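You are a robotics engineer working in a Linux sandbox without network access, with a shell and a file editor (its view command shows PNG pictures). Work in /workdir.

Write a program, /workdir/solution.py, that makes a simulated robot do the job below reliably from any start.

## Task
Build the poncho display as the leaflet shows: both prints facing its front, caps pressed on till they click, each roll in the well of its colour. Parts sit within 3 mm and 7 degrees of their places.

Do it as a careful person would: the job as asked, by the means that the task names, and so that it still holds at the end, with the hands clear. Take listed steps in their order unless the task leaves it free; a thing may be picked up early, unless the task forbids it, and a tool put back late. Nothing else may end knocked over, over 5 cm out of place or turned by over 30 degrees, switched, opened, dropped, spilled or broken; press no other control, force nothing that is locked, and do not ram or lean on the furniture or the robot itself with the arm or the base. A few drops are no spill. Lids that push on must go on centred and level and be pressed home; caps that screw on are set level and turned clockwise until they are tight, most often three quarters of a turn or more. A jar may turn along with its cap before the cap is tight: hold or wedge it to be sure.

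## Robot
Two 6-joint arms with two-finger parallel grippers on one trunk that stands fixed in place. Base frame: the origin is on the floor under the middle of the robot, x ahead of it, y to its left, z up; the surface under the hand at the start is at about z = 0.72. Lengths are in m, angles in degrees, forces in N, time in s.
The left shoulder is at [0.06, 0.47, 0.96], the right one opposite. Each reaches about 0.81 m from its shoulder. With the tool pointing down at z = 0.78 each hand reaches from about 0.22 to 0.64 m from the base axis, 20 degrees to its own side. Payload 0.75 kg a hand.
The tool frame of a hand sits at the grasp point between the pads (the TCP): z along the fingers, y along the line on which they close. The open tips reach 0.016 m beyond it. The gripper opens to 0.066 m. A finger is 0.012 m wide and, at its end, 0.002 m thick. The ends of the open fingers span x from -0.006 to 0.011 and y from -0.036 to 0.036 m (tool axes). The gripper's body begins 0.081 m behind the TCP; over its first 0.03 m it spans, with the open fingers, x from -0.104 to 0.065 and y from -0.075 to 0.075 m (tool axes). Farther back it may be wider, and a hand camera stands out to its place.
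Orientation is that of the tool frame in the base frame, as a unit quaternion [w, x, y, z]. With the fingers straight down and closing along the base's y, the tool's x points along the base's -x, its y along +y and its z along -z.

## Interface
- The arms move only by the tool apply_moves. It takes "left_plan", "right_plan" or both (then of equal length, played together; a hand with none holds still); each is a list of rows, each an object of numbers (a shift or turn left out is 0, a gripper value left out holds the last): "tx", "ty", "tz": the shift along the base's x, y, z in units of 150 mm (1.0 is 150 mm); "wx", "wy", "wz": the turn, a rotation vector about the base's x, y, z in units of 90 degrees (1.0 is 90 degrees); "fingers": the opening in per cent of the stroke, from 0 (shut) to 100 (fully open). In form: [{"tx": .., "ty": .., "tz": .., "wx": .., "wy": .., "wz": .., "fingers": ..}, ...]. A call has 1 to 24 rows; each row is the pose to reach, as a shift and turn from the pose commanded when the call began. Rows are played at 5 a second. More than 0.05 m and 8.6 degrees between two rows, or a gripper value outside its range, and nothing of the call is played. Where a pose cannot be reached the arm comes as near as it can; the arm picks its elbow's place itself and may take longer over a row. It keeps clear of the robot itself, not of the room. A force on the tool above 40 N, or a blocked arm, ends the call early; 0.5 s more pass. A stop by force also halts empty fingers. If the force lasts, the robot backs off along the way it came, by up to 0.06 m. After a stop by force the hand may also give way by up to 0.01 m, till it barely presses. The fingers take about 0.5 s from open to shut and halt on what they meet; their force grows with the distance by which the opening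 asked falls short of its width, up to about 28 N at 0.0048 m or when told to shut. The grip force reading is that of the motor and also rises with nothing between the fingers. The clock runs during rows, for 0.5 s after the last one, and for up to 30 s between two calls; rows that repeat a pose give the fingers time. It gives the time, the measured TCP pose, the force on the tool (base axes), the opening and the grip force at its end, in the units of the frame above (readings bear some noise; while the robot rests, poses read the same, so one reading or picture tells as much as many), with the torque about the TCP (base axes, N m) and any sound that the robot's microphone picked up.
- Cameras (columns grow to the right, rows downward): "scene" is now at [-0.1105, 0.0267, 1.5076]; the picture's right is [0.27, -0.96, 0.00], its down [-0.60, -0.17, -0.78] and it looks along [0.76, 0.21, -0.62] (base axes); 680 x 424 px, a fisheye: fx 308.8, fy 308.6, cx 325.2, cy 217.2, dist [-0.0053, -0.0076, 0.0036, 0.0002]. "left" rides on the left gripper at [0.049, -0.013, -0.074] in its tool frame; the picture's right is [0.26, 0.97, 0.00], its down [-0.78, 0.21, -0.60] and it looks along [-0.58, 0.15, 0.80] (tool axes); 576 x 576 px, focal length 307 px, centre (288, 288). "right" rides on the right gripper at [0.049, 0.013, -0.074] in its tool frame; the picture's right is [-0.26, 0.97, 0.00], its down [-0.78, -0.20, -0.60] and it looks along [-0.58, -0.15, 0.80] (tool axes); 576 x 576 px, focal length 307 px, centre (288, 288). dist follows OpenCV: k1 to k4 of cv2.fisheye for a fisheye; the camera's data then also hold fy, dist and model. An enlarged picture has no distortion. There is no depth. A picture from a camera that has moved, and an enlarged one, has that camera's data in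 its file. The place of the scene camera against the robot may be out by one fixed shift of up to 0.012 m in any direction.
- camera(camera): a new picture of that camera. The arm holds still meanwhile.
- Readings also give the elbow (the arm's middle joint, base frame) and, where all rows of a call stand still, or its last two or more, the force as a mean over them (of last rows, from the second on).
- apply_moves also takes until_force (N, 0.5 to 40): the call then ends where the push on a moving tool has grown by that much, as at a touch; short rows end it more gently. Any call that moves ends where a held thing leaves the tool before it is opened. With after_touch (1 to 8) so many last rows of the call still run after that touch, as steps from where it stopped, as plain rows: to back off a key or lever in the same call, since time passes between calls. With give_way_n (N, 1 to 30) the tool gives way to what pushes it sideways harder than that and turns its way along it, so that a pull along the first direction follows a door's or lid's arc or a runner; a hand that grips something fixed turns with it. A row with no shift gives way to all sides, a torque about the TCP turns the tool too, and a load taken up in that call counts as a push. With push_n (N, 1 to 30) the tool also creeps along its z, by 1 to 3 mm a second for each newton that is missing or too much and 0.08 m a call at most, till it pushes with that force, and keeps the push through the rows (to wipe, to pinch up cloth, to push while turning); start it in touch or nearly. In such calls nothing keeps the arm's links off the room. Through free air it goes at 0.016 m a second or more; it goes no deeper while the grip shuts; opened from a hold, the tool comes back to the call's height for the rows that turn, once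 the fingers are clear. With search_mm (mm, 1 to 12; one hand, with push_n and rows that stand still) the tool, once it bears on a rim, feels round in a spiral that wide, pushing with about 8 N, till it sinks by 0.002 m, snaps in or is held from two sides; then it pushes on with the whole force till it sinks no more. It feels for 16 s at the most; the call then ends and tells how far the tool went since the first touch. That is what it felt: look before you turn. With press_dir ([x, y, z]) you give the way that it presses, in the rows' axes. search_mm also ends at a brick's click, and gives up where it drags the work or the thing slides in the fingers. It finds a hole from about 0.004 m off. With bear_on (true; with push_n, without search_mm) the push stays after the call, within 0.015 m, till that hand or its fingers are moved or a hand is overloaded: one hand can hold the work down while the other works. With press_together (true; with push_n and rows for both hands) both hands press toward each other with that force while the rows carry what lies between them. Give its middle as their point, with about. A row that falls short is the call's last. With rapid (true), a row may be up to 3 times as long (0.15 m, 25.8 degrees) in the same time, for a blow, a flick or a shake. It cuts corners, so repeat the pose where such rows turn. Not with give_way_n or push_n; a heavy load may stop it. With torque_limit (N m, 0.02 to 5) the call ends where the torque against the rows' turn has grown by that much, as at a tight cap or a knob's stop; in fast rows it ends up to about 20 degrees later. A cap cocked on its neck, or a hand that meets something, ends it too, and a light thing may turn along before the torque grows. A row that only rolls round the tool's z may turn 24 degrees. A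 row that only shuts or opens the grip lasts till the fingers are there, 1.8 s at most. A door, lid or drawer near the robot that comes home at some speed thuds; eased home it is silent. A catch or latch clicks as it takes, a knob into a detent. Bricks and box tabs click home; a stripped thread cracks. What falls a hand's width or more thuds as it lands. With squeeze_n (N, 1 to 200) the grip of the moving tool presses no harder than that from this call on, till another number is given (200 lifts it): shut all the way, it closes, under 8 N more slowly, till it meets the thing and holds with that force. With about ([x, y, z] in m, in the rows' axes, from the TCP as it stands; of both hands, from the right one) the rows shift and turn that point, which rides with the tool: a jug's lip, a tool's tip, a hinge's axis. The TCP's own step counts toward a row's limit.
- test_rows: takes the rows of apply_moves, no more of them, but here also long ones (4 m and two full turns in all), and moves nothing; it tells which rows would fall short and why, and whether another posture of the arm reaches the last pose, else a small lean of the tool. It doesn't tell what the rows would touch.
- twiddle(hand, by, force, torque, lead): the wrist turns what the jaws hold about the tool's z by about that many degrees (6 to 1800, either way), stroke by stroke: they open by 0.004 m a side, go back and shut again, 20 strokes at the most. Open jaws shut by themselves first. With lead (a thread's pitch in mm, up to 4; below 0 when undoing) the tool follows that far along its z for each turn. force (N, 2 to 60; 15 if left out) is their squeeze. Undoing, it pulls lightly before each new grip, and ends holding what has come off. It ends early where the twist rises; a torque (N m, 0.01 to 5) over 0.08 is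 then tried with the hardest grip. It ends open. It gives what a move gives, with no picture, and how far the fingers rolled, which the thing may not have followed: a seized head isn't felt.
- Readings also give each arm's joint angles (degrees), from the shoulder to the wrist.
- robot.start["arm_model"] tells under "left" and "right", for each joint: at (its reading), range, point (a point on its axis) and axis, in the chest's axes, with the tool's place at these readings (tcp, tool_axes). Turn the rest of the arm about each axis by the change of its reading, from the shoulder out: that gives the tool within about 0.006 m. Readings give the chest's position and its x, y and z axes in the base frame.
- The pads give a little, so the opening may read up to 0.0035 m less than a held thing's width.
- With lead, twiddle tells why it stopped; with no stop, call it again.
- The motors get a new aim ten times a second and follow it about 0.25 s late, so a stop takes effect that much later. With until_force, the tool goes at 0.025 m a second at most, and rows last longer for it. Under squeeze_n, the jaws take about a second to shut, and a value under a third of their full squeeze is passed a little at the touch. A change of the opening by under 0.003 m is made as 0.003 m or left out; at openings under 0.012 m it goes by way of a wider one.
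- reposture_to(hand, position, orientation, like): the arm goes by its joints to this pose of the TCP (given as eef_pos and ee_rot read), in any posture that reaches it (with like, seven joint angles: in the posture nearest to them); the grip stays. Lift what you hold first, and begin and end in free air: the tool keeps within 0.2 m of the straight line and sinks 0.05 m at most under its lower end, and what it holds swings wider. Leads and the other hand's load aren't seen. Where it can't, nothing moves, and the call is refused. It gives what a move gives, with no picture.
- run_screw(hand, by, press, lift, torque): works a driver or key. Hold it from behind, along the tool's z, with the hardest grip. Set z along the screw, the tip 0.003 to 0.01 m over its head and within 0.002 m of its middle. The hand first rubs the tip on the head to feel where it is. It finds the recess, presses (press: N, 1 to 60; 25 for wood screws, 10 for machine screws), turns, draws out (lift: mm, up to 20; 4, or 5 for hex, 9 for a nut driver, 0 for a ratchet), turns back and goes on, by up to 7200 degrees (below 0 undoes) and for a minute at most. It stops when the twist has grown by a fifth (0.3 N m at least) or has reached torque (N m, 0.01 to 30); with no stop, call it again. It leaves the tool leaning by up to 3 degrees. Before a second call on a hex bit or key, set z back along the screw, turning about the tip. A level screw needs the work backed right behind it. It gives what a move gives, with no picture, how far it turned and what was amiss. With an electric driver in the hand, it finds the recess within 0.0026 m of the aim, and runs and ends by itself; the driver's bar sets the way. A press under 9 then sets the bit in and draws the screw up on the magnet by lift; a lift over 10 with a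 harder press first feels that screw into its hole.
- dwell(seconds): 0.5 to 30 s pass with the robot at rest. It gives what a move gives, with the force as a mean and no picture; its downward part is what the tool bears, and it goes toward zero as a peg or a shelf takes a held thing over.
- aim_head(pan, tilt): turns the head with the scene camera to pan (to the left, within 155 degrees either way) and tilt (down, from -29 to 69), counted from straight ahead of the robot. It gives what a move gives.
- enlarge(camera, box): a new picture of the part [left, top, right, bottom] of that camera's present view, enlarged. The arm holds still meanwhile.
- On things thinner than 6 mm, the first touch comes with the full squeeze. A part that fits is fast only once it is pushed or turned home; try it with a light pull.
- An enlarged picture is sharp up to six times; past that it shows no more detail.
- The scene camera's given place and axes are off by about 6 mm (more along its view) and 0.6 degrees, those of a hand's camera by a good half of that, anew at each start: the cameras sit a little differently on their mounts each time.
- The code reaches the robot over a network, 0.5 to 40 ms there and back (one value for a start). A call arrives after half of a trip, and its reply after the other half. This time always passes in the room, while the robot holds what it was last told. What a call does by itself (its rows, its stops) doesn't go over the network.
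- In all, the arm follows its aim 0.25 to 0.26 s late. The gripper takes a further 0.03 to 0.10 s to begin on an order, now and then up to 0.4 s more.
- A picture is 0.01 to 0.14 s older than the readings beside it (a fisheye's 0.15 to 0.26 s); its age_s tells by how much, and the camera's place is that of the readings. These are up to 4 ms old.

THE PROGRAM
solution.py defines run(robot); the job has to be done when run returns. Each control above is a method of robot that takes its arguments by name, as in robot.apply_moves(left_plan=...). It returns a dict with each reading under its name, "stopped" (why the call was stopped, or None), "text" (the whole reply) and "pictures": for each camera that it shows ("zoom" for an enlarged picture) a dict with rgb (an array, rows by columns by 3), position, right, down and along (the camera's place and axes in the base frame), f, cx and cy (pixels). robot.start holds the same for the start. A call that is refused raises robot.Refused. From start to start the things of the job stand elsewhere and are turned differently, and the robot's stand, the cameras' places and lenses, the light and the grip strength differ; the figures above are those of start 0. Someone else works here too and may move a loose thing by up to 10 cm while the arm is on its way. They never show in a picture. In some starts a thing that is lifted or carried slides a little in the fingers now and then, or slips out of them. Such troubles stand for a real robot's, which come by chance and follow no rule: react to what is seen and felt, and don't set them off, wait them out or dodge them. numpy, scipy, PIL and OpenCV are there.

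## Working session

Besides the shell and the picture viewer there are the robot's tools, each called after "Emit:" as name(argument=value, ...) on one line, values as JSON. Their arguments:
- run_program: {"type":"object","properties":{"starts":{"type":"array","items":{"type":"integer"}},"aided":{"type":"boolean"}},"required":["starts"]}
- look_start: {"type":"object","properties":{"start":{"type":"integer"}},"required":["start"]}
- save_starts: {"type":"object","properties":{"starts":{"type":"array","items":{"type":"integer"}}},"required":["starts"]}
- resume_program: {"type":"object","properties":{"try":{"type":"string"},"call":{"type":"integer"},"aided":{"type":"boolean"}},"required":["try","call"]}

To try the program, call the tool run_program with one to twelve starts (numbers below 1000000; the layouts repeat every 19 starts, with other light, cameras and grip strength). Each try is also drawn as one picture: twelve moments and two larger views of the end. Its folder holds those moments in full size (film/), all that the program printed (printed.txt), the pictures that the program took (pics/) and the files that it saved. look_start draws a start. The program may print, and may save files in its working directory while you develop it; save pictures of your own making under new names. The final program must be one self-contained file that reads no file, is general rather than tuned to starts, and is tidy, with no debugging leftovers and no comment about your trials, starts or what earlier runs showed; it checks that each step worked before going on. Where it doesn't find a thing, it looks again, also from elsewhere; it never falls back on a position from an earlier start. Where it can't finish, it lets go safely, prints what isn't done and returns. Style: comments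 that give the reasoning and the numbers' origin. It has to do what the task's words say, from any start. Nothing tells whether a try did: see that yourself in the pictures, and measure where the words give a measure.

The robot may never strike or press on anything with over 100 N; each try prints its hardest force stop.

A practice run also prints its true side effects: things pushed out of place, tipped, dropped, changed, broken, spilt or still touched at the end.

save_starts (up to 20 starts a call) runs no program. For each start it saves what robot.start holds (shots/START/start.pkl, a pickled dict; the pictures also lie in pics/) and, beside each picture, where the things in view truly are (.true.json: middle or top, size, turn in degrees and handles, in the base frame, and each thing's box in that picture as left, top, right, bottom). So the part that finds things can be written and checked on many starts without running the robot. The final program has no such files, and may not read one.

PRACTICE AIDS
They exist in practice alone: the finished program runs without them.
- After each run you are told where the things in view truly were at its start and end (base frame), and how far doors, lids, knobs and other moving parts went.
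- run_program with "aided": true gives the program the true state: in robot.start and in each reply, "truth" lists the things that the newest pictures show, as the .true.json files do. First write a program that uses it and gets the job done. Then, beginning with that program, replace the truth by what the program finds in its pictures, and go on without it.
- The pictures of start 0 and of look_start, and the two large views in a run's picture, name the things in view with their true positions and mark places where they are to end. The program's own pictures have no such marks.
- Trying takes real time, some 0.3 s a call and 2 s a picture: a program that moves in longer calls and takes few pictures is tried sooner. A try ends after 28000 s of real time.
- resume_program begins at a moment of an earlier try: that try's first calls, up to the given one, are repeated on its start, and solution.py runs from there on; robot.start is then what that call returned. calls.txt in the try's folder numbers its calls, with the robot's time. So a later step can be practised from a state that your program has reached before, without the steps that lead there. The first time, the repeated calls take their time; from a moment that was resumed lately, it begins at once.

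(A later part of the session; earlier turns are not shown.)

```bash
cd /workdir && cat src/a_geometry* src/b_shapes*
```

```text
"""Builds the poncho display in the leaflet's order: posts, sign, caps, strip, rolls.

The arms are soft and their readings are degrees off, while the fits have half a millimetre of
play. So one Kalman filter holds the errors of the arms and cameras together with the poses of
all parts, and is fed by matching the parts' edges in the pictures. A planner picks hand and
grip for each part, and sets a part down for a new grip where no single grip will do.

Lengths are in metres. Poses are 4 x 4 matrices; a small change of pose is a twist, a shift
followed by a rotation vector. Angles are in radians, but for the turn_* helpers and leans.
"""
import itertools
from contextlib import suppress
from dataclasses import dataclass, field

import cv2
import numpy as np
from scipy.optimize import linear_sum_assignment
from scipy.sparse.csgraph import dijkstra
from scipy.spatial import ConvexHull
from scipy.spatial.transform import Rotation

MM = 0.001
DEG = np.pi / 180


class Trouble(Exception):
    """A step did not work out; the text says what was seen or felt."""


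# ---------------------------------------------------------------------------------- poses

def spin(vector):
    vector = np.asarray(vector, float)
    return Rotation.from_rotvec(vector.reshape(-1, 3)).as_matrix().reshape(vector.shape + (3,))


def pose(rotation, place):
    rotation, place = np.asarray(rotation, float), np.asarray(place, float)
    result = np.zeros(np.broadcast_shapes(rotation.shape[:-2], place.shape[:-1]) + (4, 4))
    result[..., :3, :3], result[..., :3, 3], result[..., 3, 3] = rotation, place, 1
    return result


def shift(x=0.0, y=0.0, z=0.0):
    return pose(np.eye(3), np.stack(np.broadcast_arrays(x, y, z), -1))


def turn(axis, degrees):
    return pose(spin(np.multiply.outer(np.radians(degrees), axis)), np.zeros(3))


def turn_x(degrees):
    return turn((1, 0, 0), degrees)


def turn_y(degrees):
    return turn((0, 1, 0), degrees)


def turn_z(degrees):
    return turn((0, 0, 1), degrees)


def inverse(frame):
    back = np.swapaxes(frame[..., :3, :3], -1, -2)
    return pose(back, -(back @ frame[..., :3, 3:])[..., 0])


def carry(frame, points):
    """The points, given in a frame (or in each of a stack of frames), in that frame's parent."""
    return points @ np.swapaxes(frame[..., :3, :3], -1, -2) + frame[..., None, :3, 3]


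def twist(change):
    return pose(spin(change[..., 3:]), change[..., :3])


def untwist(frame):
    turns = Rotation.from_matrix(frame[..., :3, :3].reshape(-1, 3, 3)).as_rotvec()
    return np.concatenate([frame[..., :3, 3], turns.reshape(frame.shape[:-2] + (3,))], -1)


def adjoint(frame):
    """Takes a twist given in a frame to that frame's parent."""
    rotation, result = frame[:3, :3], np.zeros((6, 6))
    result[:3, :3] = result[3:, 3:] = rotation
    result[:3, 3:] = np.cross(frame[:3, 3], rotation.T).T
    return result


def wrench(point, force):
    return np.r_[force, np.cross(point, force)]


def apart(first, second):
    """Distance and angle between two poses."""
    change = untwist(inverse(first) @ second)
    return np.linalg.norm(change[..., :3], axis=-1), np.linalg.norm(change[..., 3:], axis=-1)


def between(first, second, shares):
    """Poses on the straight way from one pose to another."""
    return first @ twist(np.multiply.outer(shares, untwist(inverse(first) @ second)))


def yaw_of(frame):
    return np.degrees(np.arctan2(frame[1, 0], frame[0, 0]))


def tilt_of(frame):
    return np.degrees(np.arccos(np.clip(frame[2, 2], -1, 1)))


def wrapped(degrees, period=360):
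    return (degrees + period / 2) % period - period / 2


def unit(vectors):
    return vectors / (np.linalg.norm(vectors, axis=-1, keepdims=True) + 1e-12)


def spread(shifts, turns):
    """Covariance of a pose from standard deviations in millimetres and degrees."""
    return np.diag(np.r_[np.ones(3) * shifts * MM, np.ones(3) * turns * DEG] ** 2)


# --------------------------------------------------------------------------------- solids

@dataclass
class Solid:
    """A convex body, for telling what hides what and what would touch what."""
    corners: np.ndarray
    planes: np.ndarray

    @classmethod
    def around(cls, points):
        points = np.array(points, float)
        hull = ConvexHull(points)
        return cls(points[hull.vertices], np.unique(hull.equations.round(6), axis=0))

    def at(self, frame):
        return Solid(carry(frame, self.corners), self.planes @ inverse(frame))

    def gap(self, points):
        """Distance of points from the body; near its edges a little less than the truth."""
        return (self.planes[:, :3] @ points.T + self.planes[:, 3:]).max(0)

    def hides(self, eye, points, grown):
        """Which of the points the body, grown by a margin, hides from an eye."""
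        start = self.planes[:, :3] @ eye + self.planes[:, 3] - grown
        rate = self.planes[:, :3] @ (points - eye).T
        share = -start[:, None] / np.where(np.abs(rate) < 1e-12, 1e-12, rate)
        enters = np.where(rate < 0, share, 0).max(0)
        leaves = np.where(rate < 0, 1, share).min(0)
        return np.maximum(enters, 0) < np.minimum(leaves, 1)

    def skin(self, step):
        """Points on the surface, about a step apart, with all corners among them."""
        points = []
        for a, b, c in self.corners[ConvexHull(self.corners).simplices]:
            count = int(max(np.linalg.norm([a - b, b - c, c - a], axis=1)) / step * 2) + 1
            points += [a + (b - a) * i / count + (c - a) * j / count
                       for i in range(count + 1) for j in range(count + 1 - i)]
        points = np.array(points)
        on_faces = (np.abs(self.planes[:, :3] @ points.T + self.planes[:, 3:]) < 1e-5).sum(0)
        points = np.vstack([self.corners, points[np.argsort(-on_faces, kind='stable')]])
        kept, free = [], np.ones(len(points), bool)
        for index, point in enumerate(points):
            if free[index] or index < len(self.corners):
                kept.append(point)
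                free &= np.linalg.norm(points - point, axis=1) > 0.8 * step
        return np.array(kept)


def block(xs, ys, zs):
    return Solid.around(list(itertools.product(xs, ys, zs)))


def round_solid(outline, sides=12):
    """A body of revolution about z from (radius, height) pairs."""
    angles = np.arange(sides) * 2 * np.pi / sides
    return Solid.around([(r * np.cos(a), r * np.sin(a), z) for r, z in outline for a in angles])


def both(value):
    return -value, value


# ------------------------------------------------------------------------------- the arms

# Link lengths and joint ranges as robot.start["arm_model"] gives them; its third joint is fixed.
SIDE = {'left': 1, 'right': -1}
UPPER_ARM = np.array([0.05955, 0.0, 0.3])
FOREARM, HAND = 0.3, 0.19974
LOWEST = np.radians([-175, -104, 2, -175, 0, -175])
HIGHEST = np.radians([175, 70, 178, 175, 126, 175])


def shoulder(hand):
    return np.array([0.06, 0.47 * SIDE[hand], 0.96])


def links(hand, joints):
    """The frame after each of the six joints; the last one is the tool's."""
    q, sign = np.degrees(np.moveaxis(joints, -1, 0)), -SIDE[hand]
    steps = [shift(*shoulder(hand)) @ turn_z(sign * q[0]), turn_y(q[1]),
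             shift(*UPPER_ARM) @ turn_y(q[2]), turn_z(sign * q[3]),
             shift(z=FOREARM) @ turn_y(q[4]), turn_z(sign * q[5]) @ shift(z=HAND)]
    return list(itertools.accumulate(steps, np.matmul))


def tool_at(hand, joints):
    return links(hand, joints)[-1]


def jacobian(hand, joints):
    """The twist of the tool, in the base frame, for a turn of each joint."""
    frames, sign = links(hand, joints), -SIDE[hand]
    axes = [sign * f[:3, 2] if k in (0, 3, 5) else f[:3, 1] for k, f in enumerate(frames)]
    return np.array([np.r_[np.cross(f[:3, 3], axis), axis] for f, axis in zip(frames, axes)]).T


def joints_for(hand, tool):
    """The joints for a tool pose (elbow up, wrist bent forward) and the shoulder-to-wrist span."""
    wrist = tool[..., :3, 3] - HAND * tool[..., :3, 2] - shoulder(hand)
    span, upper = np.linalg.norm(wrist, axis=-1), np.linalg.norm(UPPER_ARM)
    crank = np.arctan2(UPPER_ARM[0], UPPER_ARM[2])
    bend = np.arccos(np.clip((span ** 2 - upper ** 2 - FOREARM ** 2) / (2 * upper * FOREARM), -1, 1))
    swing = np.arctan2(wrist[..., 1], wrist[..., 0])
    lift = (np.arctan2(np.hypot(wrist[..., 0], wrist[..., 1]), wrist[..., 2]) - crank
            - np.arctan2(FOREARM * np.sin(bend), upper + FOREARM * np.cos(bend)))
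    rest = inverse(turn_z(swing / DEG) @ turn_y((lift + bend + crank) / DEG)) @ tool
    sign = -SIDE[hand]
    return np.stack([sign * swing, lift, bend + crank,
                     sign * np.arctan2(rest[..., 1, 2], rest[..., 0, 2]),
                     np.arccos(np.clip(rest[..., 2, 2], -1, 1)),
                     sign * np.arctan2(rest[..., 2, 1], -rest[..., 2, 0])], -1), span


def attitude(heading, lean, rolled=False):
    """The tool leaning from straight down toward a heading, its jaws level.

    The hand camera is on the lower side, or on the upper one if the tool is rolled over."""
    return turn_z(heading) @ turn_y(180 - np.asarray(lean)) @ turn_z(180 * np.asarray(rolled))


# The gripper in the tool frame: the task's figures, and the rest as the scene camera shows it.
STROKE, TIP = 0.066, 0.016
FINGER = Solid.around([(x, y, z) for xs, thick, z in (((-0.006, 0.011), 0.003, TIP),
                                                      ((-0.020, 0.030), 0.033, -0.055),
                                                      ((-0.020, 0.030), 0.036, -0.081))
                       for x in xs for y in (0, thick)])
MIRROR = np.diag([1.0, -1.0, 1.0, 1.0])
HOUSING = [
    Solid.around([(x, y, z) for z in (-0.081, -0.105) for wide, long in ((0.02, 0.075), (0.032, 0.04))
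                  for x in both(wide) for y in both(long)]),
    block((0.030, 0.068), both(0.026), (-0.066, -0.100)),
    block((-0.104, -0.030), both(0.023), (-0.081, -0.135)),
    block(both(0.035), both(0.04), (-0.105, -0.23)),
]
UPPER_SOLID = block((-0.035, 0.095), both(0.04), (-0.03, 0.33))
FORE_SOLID = block(both(0.032), both(0.036), (0.0, 0.31))
# The robot's own platform, and the turrets that the arms stand on.
TRUNK = [block((-0.4, 0.184), both(0.62), (0.5, 0.833))] + [
    block((-0.04, 0.15), (0.37 * side, 0.57 * side), (0.8, 1.0)) for side in SIDE.values()]


def fingers(opening):
    return [FINGER.at(side @ shift(y=opening / 2)) for side in (np.eye(4), MIRROR)]


# ------------------------------------------------------------------------------ the parts

# All sizes are measured on the parts. The board's top is the floor that everything stands on.
BOARD_TOP, TABLE_TOP, PLINTH_HIGH = 0.729, 0.720, 0.040
# In the plinth's frame: origin in the middle of its top, x along it, the front toward -y.
SOCKETS = [(x, 0.050, -0.020) for x in both(0.140)]
WELLS = [(0.05 * k - 0.125, -0.012, -0.020) for k in range(6)]
SLOT = (0.0, -0.058, -0.012)
# In a post's frame: origin in the middle of its foot, the groove toward +x.
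POST_HIGH, GROOVE_FLOOR, PEG_X, PEG_HIGH = 0.158, 0.020, -0.002, 0.009

# Hue, its tolerance, and the ranges of saturation and brightness with the board's grey as 1.
COLOURS = {
    'grey': (0, 400, (-1, 0.17), (0.62, 1.45)),
    'teal': (174, 16, (0.28, 0.75), (0.25, 2.0)),
    'cream': (0, 400, (-1, 0.26), (1.05, 9)),
    'wood': (37, 14, (0.15, 0.52), (0.8, 9)),
    'ochre': (39, 6, (0.5, 0.92), (0.25, 1.9)),
    'red': (0, 13, (0.45, 2), (0.5, 9)),
    'orange': (26, 8, (0.5, 2), (0.7, 9)),
    'yellow': (51, 8, (0.45, 2), (0.8, 9)),
    'green': (127, 22, (0.35, 2), (0.4, 9)),
    'blue': (220, 16, (0.4, 2), (0.4, 9)),
    'purple': (272, 22, (0.35, 2), (0.4, 9)),
}
ROLL_COLOURS = ['red', 'orange', 'yellow', 'green', 'blue', 'purple']


def line(*corners, step=0.003):
    """Samples along a chain of straight edges, as rows of point and direction."""
    rows = []
    for start, end in itertools.pairwise(np.array(corners, float)):
        length = np.linalg.norm(end - start)
        count = max(2, int(length / step))
        # The last millimetres are left out: at a corner the next edge blurs this one.
        shares = 0.5 + ((np.arange(count) + 0.5) / count - 0.5) * max(0.5, 1 - 0.003 / length)
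        rows.append(np.c_[start + np.outer(shares, end - start), np.tile(unit(end - start), (count, 1))])
    return np.vstack(rows)


def rectangle(x, y, z, long, wide, step=0.003):
    return line(*[(x + a * long / 2, y + b * wide / 2, z)
                  for a, b in ((-1, -1), (1, -1), (1, 1), (-1, 1), (-1, -1))], step=step)


def box_edges(long, wide, low, high, step=0.003):
    return np.vstack([rectangle(0, 0, z, long, wide, step) for z in (low, high)] + [
        line((x, y, low), (x, y, high), step=step) for x in both(long / 2) for y in both(wide / 2)])


def circle(x, y, z, radius, count=36):
    a = np.arange(count) * 2 * np.pi / count
    return np.c_[x + radius * np.cos(a), y + radius * np.sin(a), 0 * a + z, -np.sin(a), np.cos(a), 0 * a]


def lattice(xs, ys, zs):
    return np.array(list(itertools.product(xs, ys, zs)), float)


@dataclass(eq=False)
class Shape:
    """One kind of part, with its origin in the middle of its foot and z up."""
    solids: list
    creases: np.ndarray             # sharp edges
    coloured: np.ndarray            # points that show the part's colour from any side
    outline: tuple = ()             # (radius, height) along a round part's wall
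    width: float = 0.0              # between the jaws
    opening: float = 0.0            # of the jaws on the way to and from it
    high: float = 0.0
    stand: list = field(default_factory=list)   # what holds it on the board
    sure: float = 0.5               # the share of its edges that a picture has to show

    def edges(self, eye):
        """The creases, and the contour that a round wall shows to an eye in the part's frame."""
        if not self.outline:
            return self.creases
        wall = line(*[(r, 0, z) for r, z in self.outline], step=0.002)
        r, z, out, up = wall[:, 0], wall[:, 2], wall[:, 5], -wall[:, 3]
        cosine = (r - up * (eye[2] - z) / np.maximum(out, 1e-6)) / max(np.hypot(*eye[:2]), 1e-6)
        rows = [self.creases]
        for side in (-1, 1):
            a = np.arctan2(eye[1], eye[0]) + side * np.arccos(np.clip(cosine, -1, 1))
            points = np.c_[r * np.cos(a), r * np.sin(a), z]
            normals = np.c_[out * np.cos(a), out * np.sin(a), up]
            rows.append(np.c_[points, unit(np.cross(normals, points - eye))][np.abs(cosine) < 0.97])
        return np.vstack(rows)


def plate(long, high, feet, colour_heights):
    """A 5 mm plate along x with its print toward -y, between two pairs of blocks."""
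    return Shape([block(both(long / 2), both(0.0025), (0, high))], box_edges(long, 0.005, 0, high),
                 lattice(np.linspace(-0.45, 0.45, 13) * long, [0], colour_heights),
                 width=0.005, opening=0.026, high=high,
                 stand=[block((x - 0.009, x + 0.009), both(0.02), (0, 0.018)) for x in both(feet)])


def post_edges():
    half, lip, flare, back = 0.011, 0.00315, 0.006, 0.003
    rows = [rectangle(0, 0, 0, 0.022, 0.022), circle(PEG_X, 0, POST_HIGH + PEG_HIGH, 0.0026, 10),
            line(*[(x, y, POST_HIGH) for x, y in ((half, flare), (half, half), (-half, half), (-half, -half),
                                                  (half, -half), (half, -flare))], step=0.002),
            line((back, -half, POST_HIGH), (back, half, POST_HIGH), step=0.002)]
    rows += [line((x, y, 0), (x, y, POST_HIGH), step=0.005) for x in both(half) for y in both(half)]
    for side in (-1, 1):
        rows += [line((half, side * lip, GROOVE_FLOOR), (half, side * lip, POST_HIGH - 0.007), step=0.005),
                 line((half, side * lip, POST_HIGH - 0.007), (half, side * flare, POST_HIGH),
                      (back, side * flare, POST_HIGH), step=0.002)]
    return np.vstack(rows)


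BOARD = Shape([block(both(0.42), both(0.17), (-0.009, 0))], rectangle(0, 0, 0, 0.84, 0.34, 0.008),
              lattice(np.linspace(-0.4, 0.4, 11), np.linspace(-0.15, 0.15, 5), [0]))
PLINTH = Shape(
    [block(both(0.165), both(0.072), (-0.028, 0))],
    np.vstack([box_edges(0.330, 0.144, -0.028, 0, 0.006), rectangle(*SLOT[:2], 0, 0.202, 0.0058, 0.005)]
              + [circle(x, y, 0, 0.0244, 28) for x, y, _ in WELLS]
              + [rectangle(x, y, 0, 0.0228, 0.0228, 0.002) for x, y, _ in SOCKETS]),
    lattice(np.linspace(-0.155, 0.155, 12), (-0.045, 0.025, 0.067), [0]),
    sure=0.75)      # a shift by one well leaves two thirds of its edges in place
SIGN = plate(0.272, 0.136, 0.085, (0.025, 0.045, 0.128))
STRIP = plate(0.200, 0.040, 0.070, (0.010, 0.031))
POST = Shape([block(both(0.011), both(0.011), (0, POST_HIGH)),
              round_solid([(0.004, POST_HIGH), (0.0026, POST_HIGH + PEG_HIGH)], 8).at(shift(PEG_X))],
             post_edges(), lattice(both(0.007), both(0.007), np.linspace(0.03, 0.155, 8)),
             width=0.022, opening=0.046, high=POST_HIGH + PEG_HIGH,
             stand=[block(both(0.019), both(0.019), (0, 0.018))])
CAP_OUTLINE = [(0.0155, 0), (0.0155, 0.012), (0.005, 0.026), (0.001, 0.034)]
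CAP = Shape([round_solid(CAP_OUTLINE[:2]), round_solid([(0.011, 0.012), CAP_OUTLINE[-1]], 8)],
            np.vstack([circle(0, 0, z, radius) for radius, z in CAP_OUTLINE[:2]]),
            np.vstack([circle(0, 0, 0.006, 0.011, 10)[:, :3], lattice([0], [0], (0.008, 0.015, 0.022))]),
            outline=CAP_OUTLINE, width=0.031, opening=0.054, high=0.034)
# A roll's top is rounded off; the label's two borders are its only sharp edges.
ROLL_OUTLINE = [(0.019, 0)] + [(0.0122 + 0.0068 * np.cos(a), 0.0882 + 0.0068 * np.sin(a))
                               for a in np.radians(np.arange(0, 91, 9))]
ROLL = Shape([round_solid(ROLL_OUTLINE[:2] + ROLL_OUTLINE[-1:])],
             np.vstack([circle(0, 0, z, 0.0192) for z in (0.040, 0.070)]),
             np.vstack([circle(0, 0, z, 0.012, 8)[:, :3] for z in (0.010, 0.026, 0.078, 0.090)]),
             outline=ROLL_OUTLINE, width=0.038, opening=0.058, high=0.095,
             stand=[round_solid([(0.026, 0), (0.026, 0.010)])])
PLATES = (SIGN, STRIP)
```

```bash
cd /workdir && cat src/c_vision* src/d_belief*
```

```text
# ------------------------------------------------------------------------------- pictures

class View:
    """A pinhole picture from one camera, which stood at a frame of the filter."""

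    def __init__(self, picture, eye):
        self.eye, self.rgb, self.focal = eye, picture['rgb'], picture['f']
        self.centre = np.array([picture['cx'], picture['cy']]) - 0.5
        self.size = np.array(self.rgb.shape[1::-1])
        self.smooth = cv2.GaussianBlur(self.rgb.astype(np.float32), (0, 0), 0.8)
        self.grey = None
        self._grain = {}

    def pixels(self, points):
        return points[..., :2] / np.maximum(points[..., 2:], 0.005) * self.focal + self.centre

    def shows(self, points):
        pixels = self.pixels(points)
        return (points[..., 2] > 0.02) & (pixels > 3).all(-1) & (pixels < self.size - 4).all(-1)

    @staticmethod
    def read(image, pixels):
        """The values of an image at a list or a table of pixels; 0 outside it."""
        shape = pixels.shape[:-1] + image.shape[2:]
        if not pixels.size:
            return np.zeros(shape)
        return cv2.remap(image, pixels.reshape(len(pixels), -1, 2).astype(np.float32), None,
                         cv2.INTER_LINEAR).reshape(shape)

    def trace(self, relative, edges):
        """Edge samples as pixels, their normals there, and the pixels' rate with the part's twist."""
        rotation, points = relative[:3, :3], carry(relative, edges[:, :3])
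        lens = np.zeros((len(edges), 2, 3))
        lens[:, 0, 0] = lens[:, 1, 1] = 1
        lens[:, :, 2] = -points[:, :2] / points[:, 2:]
        lens = lens * (self.focal / points[:, 2, None, None]) @ rotation
        along = unit((lens @ edges[:, 3:, None])[..., 0])
        rates = np.concatenate([lens, np.cross(edges[:, None, :3], lens)], -1)
        return self.pixels(points), np.c_[along[:, 1], -along[:, 0]], rates

    def grain(self, blur):
        """The direction of edges at each pixel, as a doubled angle, with a length up to 1."""
        if blur not in self._grain:
            dx, dy = (cv2.Sobel(self.smooth, -1, *order) / 8 for order in ((1, 0), (0, 1)))
            field_ = np.dstack([(dx * dx - dy * dy).sum(2), 2 * (dx * dy).sum(2)])
            # Faint edges count as much as strong ones once they stand out of the noise.
            length = np.linalg.norm(field_, axis=2, keepdims=True)
            self._grain[blur] = cv2.GaussianBlur(field_ / (length + 4 + 6 * np.median(length)), (0, 0), blur)
        return self._grain[blur]

    def balance(self, pixels):
        """Takes the board's grey from the dull ones among pixels that should show the board."""
        values = self.read(self.smooth, pixels)
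        values = values[values.max(1) > 15]
        dull = values[values.min(1) > 0.62 * values.max(1)]
        self.grey = np.median(dull, 0) if len(dull) > 20 else np.full(3, np.median(self.smooth))

    def tones(self):
        """Hue, saturation and brightness with the board's grey as white."""
        return cv2.cvtColor((self.smooth / self.grey).astype(np.float32), cv2.COLOR_RGB2HSV)

    def likeness(self, colour):
        """From 0 to 1 at each pixel: how well it has that colour."""
        hue, tolerance, saturations, brightnesses = COLOURS[colour]
        h, s, v = np.moveaxis(self.tones(), -1, 0)
        margins = [(tolerance - np.abs(wrapped(h - hue))) / (0.5 * tolerance),
                   (s - saturations[0]) / 0.08, (saturations[1] - s) / 0.08,
                   (v - brightnesses[0]) / 0.15, (brightnesses[1] - v) / 0.15]
        return np.clip(0.5 + np.min(margins, 0), 0, 1).astype(np.float32)

    def edge_near(self, pixels, normals, reach):
        """For each sample, how far along its normal the picture has an edge, and whether it has."""
        steps = np.arange(-reach - 2, reach + 2.01, 0.5)
        along = np.c_[-normals[:, 1], normals[:, 0]]
        lanes = []
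        for side in (-2.0, 0.0, 2.0):
            at = (pixels + side * along)[:, None] + steps[:, None] * normals[:, None]
            lanes.append(cv2.remap(self.smooth, at.astype(np.float32), None, cv2.INTER_LINEAR,
                                   borderMode=cv2.BORDER_REPLICATE))
        profile = np.mean(lanes, 0)
        across = np.linalg.norm(profile[:, 4:] - profile[:, :-4], axis=2)
        aslant = np.linalg.norm(lanes[2] - lanes[0], axis=2)[:, 3:-3] / 2
        before, here, after, steps = across[:, :-2], across[:, 1:-1], across[:, 2:], steps[3:-3]
        # An edge is a step of 5 levels or more that runs within some 25 degrees of the model's.
        peak = (here >= before) & (here > after) & (here > 5) & (aslant < 0.45 * here)
        merit = peak * np.minimum(here, 25) * np.exp(-0.5 * (steps / (0.6 * reach)) ** 2)
        best = np.arange(len(pixels)), merit.argmax(1)
        bend = np.minimum(before[best] - 2 * here[best] + after[best], -1e-6)
        return steps[best[1]] + np.clip(0.25 * (before[best] - after[best]) / bend, -1, 1), merit[best] > 0


def doubled(normals):
    return np.stack([normals[..., 0] ** 2 - normals[..., 1] ** 2, 2 * normals[..., 0] * normals[..., 1]], -1)


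def visible_edges(view, shape, relative, covers=()):
    """The edge samples that are in the picture and not behind anything.

    relative is the part's pose in the camera's frame; covers are (solid, margin) in that frame."""
    eye = inverse(relative)[:3, 3]
    edges = shape.edges(eye)
    edges = edges[view.shows(carry(relative, edges[:, :3]))]
    for solid in shape.solids:
        edges = edges[~solid.hides(eye, edges[:, :3], -0.2 * MM)]
    for solid, margin in covers:
        edges = edges[~solid.hides(np.zeros(3), carry(relative, edges[:, :3]), margin)]
    return edges


@dataclass
class Match:
    """How a shape fits a picture."""
    relative: np.ndarray            # its pose in the camera's frame
    count: int                      # edge samples that should be seen
    share: float                    # of those, the share found
    information: np.ndarray = None  # what the edges tell about a twist from that pose
    pull: np.ndarray = None
    merit: float = -np.inf


def first_guesses(view, edges, relative, doubt, count=4):
    """Twists within the doubt at which the edges fall on edges of the picture.

    Every shift in the picture is tried, for a few values of what else the doubt allows."""
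    edges = edges[::len(edges) // 160 + 1]
    pixels, normals, rates = view.trace(relative, edges)
    mean = rates.mean(0)
    sway = mean @ doubt @ mean.T + np.eye(2)
    reach = int(min(3.2 * np.sqrt(np.linalg.eigvalsh(sway)[-1]), 130)) + 1
    gain = doubt @ mean.T @ np.linalg.inv(sway)
    sizes, axes = np.linalg.eigh(doubt - gain @ mean @ doubt)
    rest = axes * np.sqrt(np.maximum(sizes, 0))
    _, sizes, axes = np.linalg.svd((normals[:, None] @ rates)[:, 0] @ rest / np.sqrt(len(edges)), full_matrices=False)
    if reach <= 4 and sizes[0] < 1.3:
        return [np.zeros(6)]
    stride = 1 + reach // 50
    steps = [min(int(2.5 * size / (2 + stride) + 0.4), most) for size, most in zip(sizes, (4, 2, 1))]
    grain = np.pad(view.grain(0.6 + 0.7 * stride), ((reach, reach), (reach, reach), (0, 0)))
    offsets = np.arange(-reach, reach + 1, stride)
    moves = np.stack(np.meshgrid(offsets, offsets), -1)
    unlikely = (moves @ np.linalg.inv(sway) * moves).sum(-1)
    peaks = []
    for values in itertools.product(*[np.arange(-n, n + 1) * 2.5 / (n + 0.5) for n in steps]):
        change = rest @ axes[:3].T @ values
        pixels, normals, _ = view.trace(relative @ twist(change), edges)
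        total = np.zeros(moves.shape, np.float32)
        for (x, y), direction in zip(np.clip(pixels + 0.5, 0, view.size - 1).astype(int), doubled(normals)):
            total += grain[y:y + 2 * reach + 1:stride, x:x + 2 * reach + 1:stride] * direction.astype(np.float32)
        score = (total.sum(-1) / len(edges) - 0.006 * (unlikely + np.dot(values, values))).astype(np.float32)
        tops = np.argwhere(score == cv2.dilate(score, np.ones((5, 5))))
        peaks += [(score[y, x], change + gain @ moves[y, x])
                  for y, x in tops[np.argsort(-score[tuple(tops.T)])[:count]]]
    guesses = []
    for _, change in sorted(peaks, key=lambda peak: -peak[0]):
        if len(guesses) < count and all(np.abs(rates @ (change - other)).mean() > 2.5 for other in guesses):
            guesses.append(change)
    return guesses


def refine(view, shape, expected, doubt, change, covers):
    """Draws the shape's edges onto the picture's, from a first guess of its twist."""
    relative, prior = expected @ twist(change), np.linalg.inv(doubt)
    for reach in (7, 5, 3, 2):
        if reach in (7, 3):
            edges = visible_edges(view, shape, relative, covers)
        if len(edges) < 12:
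            return Match(expected, len(edges), 0.0)
        pixels, normals, rates = view.trace(relative, edges)
        miss, found = view.edge_near(pixels, normals, reach)
        rates = (normals[:, None] @ rates)[:, 0]
        # The shapes are true to about 0.15 mm. Neighbouring samples share that error, so a
        # whole part counts as no more than 24 independent ones.
        noise = np.hypot(0.3, 0.15 * MM * view.focal / carry(relative, edges[:, :3])[:, 2])
        weight = found / noise ** 2 / max(1, found.sum() / 24)
        offset, step = untwist(inverse(expected) @ relative), np.zeros(6)
        for _ in range(3):
            robust = weight / (1 + ((miss - rates @ step) / np.maximum(reach / 4, noise)) ** 2)
            information = rates.T @ (rates * robust[:, None])
            step = np.linalg.solve(information + prior, rates.T @ (robust * miss) - prior @ offset)
        relative, miss = relative @ twist(step), miss - rates @ step
    share = np.mean(found * np.exp(-0.5 * (miss / (0.6 + noise)) ** 2))
    offset = untwist(inverse(expected) @ relative)
    return Match(relative, len(edges), share, information, rates.T @ (robust * miss),
                 share - 0.004 * offset @ prior @ offset)


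def match(view, shape, expected, doubt, covers=()):
    """The best fit of a shape near its expected pose in the camera's frame."""
    edges = visible_edges(view, shape, expected, covers)
    if len(edges) < 12:
        return Match(expected, len(edges), 0.0)
    return max((refine(view, shape, expected, doubt, change, covers)
                for change in first_guesses(view, edges, expected, doubt)), key=lambda found: found.merit)


def candidates(view, shape, likeness, rests, allowed):
    """Searches a view for a shape, by its colour and edges, in each of the ways it may rest.

    allowed(points) tells where in the base frame its middle may be. Gives poses, the best first."""
    eye = view.eye.world()
    camera, stride = inverse(eye), 3
    # Its middle lies on or near a pixel of its colour, even where other things hide that spot.
    near = 7 + int(0.3 * np.ptp(shape.coloured, axis=0).max() * view.focal / max(eye[2, 3] - BOARD_TOP, 0.3))
    rows, columns = np.nonzero(cv2.dilate(likeness, np.ones((near, near)))[::stride, ::stride] > 0.5)
    rays = np.c_[(np.c_[columns, rows] * stride - view.centre) / view.focal, np.ones(len(rows))] @ eye[:3, :3].T
    rays, found = rays[rays[:, 2] < -0.2], []
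    for rest in rests:
        middle = carry(rest, shape.coloured).mean(0)
        places = eye[:3, 3] + rays * (middle[2] - eye[2, 3]) / rays[:, 2:]
        places = places[allowed(places)] - middle
        places = places[::len(places) // 4000 + 1]
        moves = (places @ camera[:3, :3].T).astype(np.float32)[:, None]
        probes = carry(camera @ rest, shape.coloured[::len(shape.coloured) // 20 + 1]).astype(np.float32)
        colour = view.read(likeness, view.pixels(moves + probes)).mean(1)
        # Within a tile of 12 cm the shape shows much the same edges.
        tiles = np.where(colour > 0.4, np.floor(places[:, :2] / 0.12 + 50) @ (100, 1), 0)
        for tile in np.unique(tiles[tiles > 0]):
            chosen = np.flatnonzero(tiles == tile)
            chosen = chosen[np.argsort(-colour[chosen])[:400]]
            relative = camera @ shift(*places[chosen[0]]) @ rest
            edges = visible_edges(view, shape, relative)
            if len(edges) >= 12:
                edges = edges[::len(edges) // 120 + 1]
                points = moves[chosen] - moves[chosen[0]] + carry(relative, edges[:, :3]).astype(np.float32)
                grain = view.read(view.grain(2.0), view.pixels(points))
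                score = (grain * doubled(view.trace(relative, edges)[1])).sum(-1).mean(1) + 0.4 * colour[chosen]
                found += [(score[k], shift(*places[chosen[k]]) @ rest) for k in np.argsort(-score)[:40:4]]
    return [frame for _, frame in sorted(found, key=lambda entry: -entry[0])[:400]]


def distinct(frames, points, gap, count):
    """The first few poses that put some points of a shape at least a gap apart."""
    kept = []
    for frame in frames:
        if all(np.linalg.norm(carry(frame, points) - carry(other, points), axis=1).mean() > gap for other in kept):
            kept.append(frame)
            if len(kept) == count:
                break
    return kept


# ----------------------------------------------------------------------------- the filter

class Belief:
    """The joint covariance of all frames; each frame keeps its own best estimate."""

    def __init__(self):
        self.frames, self.covariance = [], np.zeros((0, 0))

    def join(self, frame, doubt):
        frame.slot = slice(6 * len(self.frames), 6 * len(self.frames) + 6)
        self.frames.append(frame)
        self.covariance = np.pad(self.covariance, (0, 6))
        self.loosen(frame, doubt)

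    def loosen(self, frame, doubt, kept=1.0):
        """Adds doubt to a frame, of whose old error a share is kept."""
        self.covariance[frame.slot] *= kept
        self.covariance[:, frame.slot] *= kept
        self.covariance[frame.slot, frame.slot] += doubt

    def rates(self, frame, origin=None):
        """How a frame's pose against another changes with the state, as a twist in its own axes."""
        result = np.zeros((6, len(self.covariance)))
        for link, sign in ((frame, 1), (origin, -1)):
            while link is not None:
                result[:, link.slot] += sign * link.rates()
                link = link.parent
        return adjoint(inverse(frame.world())) @ result

    def doubt(self, frame, origin=None):
        rates = self.rates(frame, origin)
        return rates @ self.covariance @ rates.T

    def fuse(self, frame, origin, found):
        """Takes in a match of a frame's shape in a picture from the camera at origin."""
        rates = self.rates(frame, origin)
        doubt = rates @ self.covariance @ rates.T + spread(0.05, 0.02)
        offset = untwist(inverse(frame.world()) @ origin.world() @ found.relative)
        after = np.linalg.inv(np.linalg.inv(doubt) + found.information)
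        gain = self.covariance @ rates.T @ np.linalg.inv(doubt)
        change = gain @ after @ (found.pull + found.information @ offset)
        self.covariance -= gain @ (doubt - after) @ gain.T
        self.covariance = (self.covariance + self.covariance.T) / 2
        for each in self.frames:
            each.correct(change[each.slot])

    def saved(self):
        return self.covariance.copy(), [dict(vars(frame)) for frame in self.frames]

    def restore(self, saved):
        self.covariance = saved[0].copy()
        for frame, values in zip(self.frames, saved[1]):
            vars(frame).update(values)


class Frame:
    """An estimated pose against a parent frame, or against the base."""

    def __init__(self, belief, local, doubt, parent=None):
        self.belief, self.local, self.parent = belief, local, parent
        belief.join(self, doubt)

    def world(self):
        return self.local if self.parent is None else self.parent.world() @ self.local

    def rates(self):
        return adjoint(self.world())

    def correct(self, change):
        self.local = self.local @ twist(change)


class Joints:
    """An arm's readings and the constant offsets by which its joints truly differ from them."""
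    parent = None

    def __init__(self, belief, hand):
        self.belief, self.hand, self.reading, self.offset = belief, hand, np.zeros(6), np.zeros(6)
        # The task says that a hand lies some millimetres and up to 6 degrees off: the degrees
        # have to be in the wrist, as the long links would make centimetres of them.
        belief.join(self, np.diag(np.radians([1.0, 1.0, 1.5, 3.5, 3.5, 3.5]) ** 2))

    def true(self):
        return self.reading + self.offset

    def world(self):
        return tool_at(self.hand, self.true())

    def rates(self):
        return jacobian(self.hand, self.true())

    def correct(self, change):
        self.offset = self.offset + change
        # A linear step leaves an error of the order of its square.
        self.belief.loosen(self, np.eye(6) * (0.5 * change @ change) ** 2)


class Part(Frame):
    """A thing of the job. Its parent is the tool that holds it, the plinth it sits in, or none."""

    def __init__(self, belief, name, shape, colour):
        super().__init__(belief, np.eye(4), spread(1, 1))
        self.name, self.shape, self.colour = name, shape, colour
        self.known = False

    def solids(self):
        frame = self.world()
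        return [solid.at(frame) for solid in self.shape.solids]

    def corners(self):
        return np.vstack([solid.corners for solid in self.solids()])

    def unsettle(self, doubt, kept=1.0):
        """Adds doubt, but none about a round part's own axis: no picture would ever settle that."""
        axes = np.r_[np.ones(5), 0 if self.shape.outline else 1]
        self.belief.loosen(self, doubt * np.outer(axes, axes), kept)

    def put(self, frame, doubt, parent=None):
        """Starts the estimate anew from a pose in the base frame."""
        self.parent, self.known = parent, True
        self.local = frame if parent is None else inverse(parent.world()) @ frame
        self.unsettle(doubt, kept=0.0)

    def move(self, change):
        """Changes the estimate in its own axes; its error stays the same motion in the room."""
        into, covariance = adjoint(inverse(change)), self.belief.covariance
        self.local = self.local @ change
        covariance[self.slot] = into @ covariance[self.slot]
        covariance[:, self.slot] = covariance[:, self.slot] @ into.T

    def lose(self):
        """Keeps the last pose only as a hint for the search."""
        self.local, self.parent, self.known = self.world(), None, False

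    def twins(self):
        """The turns after which a post or a roll looks much the same; a lying one may be end for end."""
        turns = turn_z(np.arange(0, 360, 90 if self.shape is POST else 360))
        if self.shape in (POST, ROLL) and tilt_of(self.world()) > 45:
            high = self.shape.solids[0].corners[:, 2].max()
            turns = np.vstack([turns, shift(z=high) @ turn_x(180) @ turns])
        return turns
```

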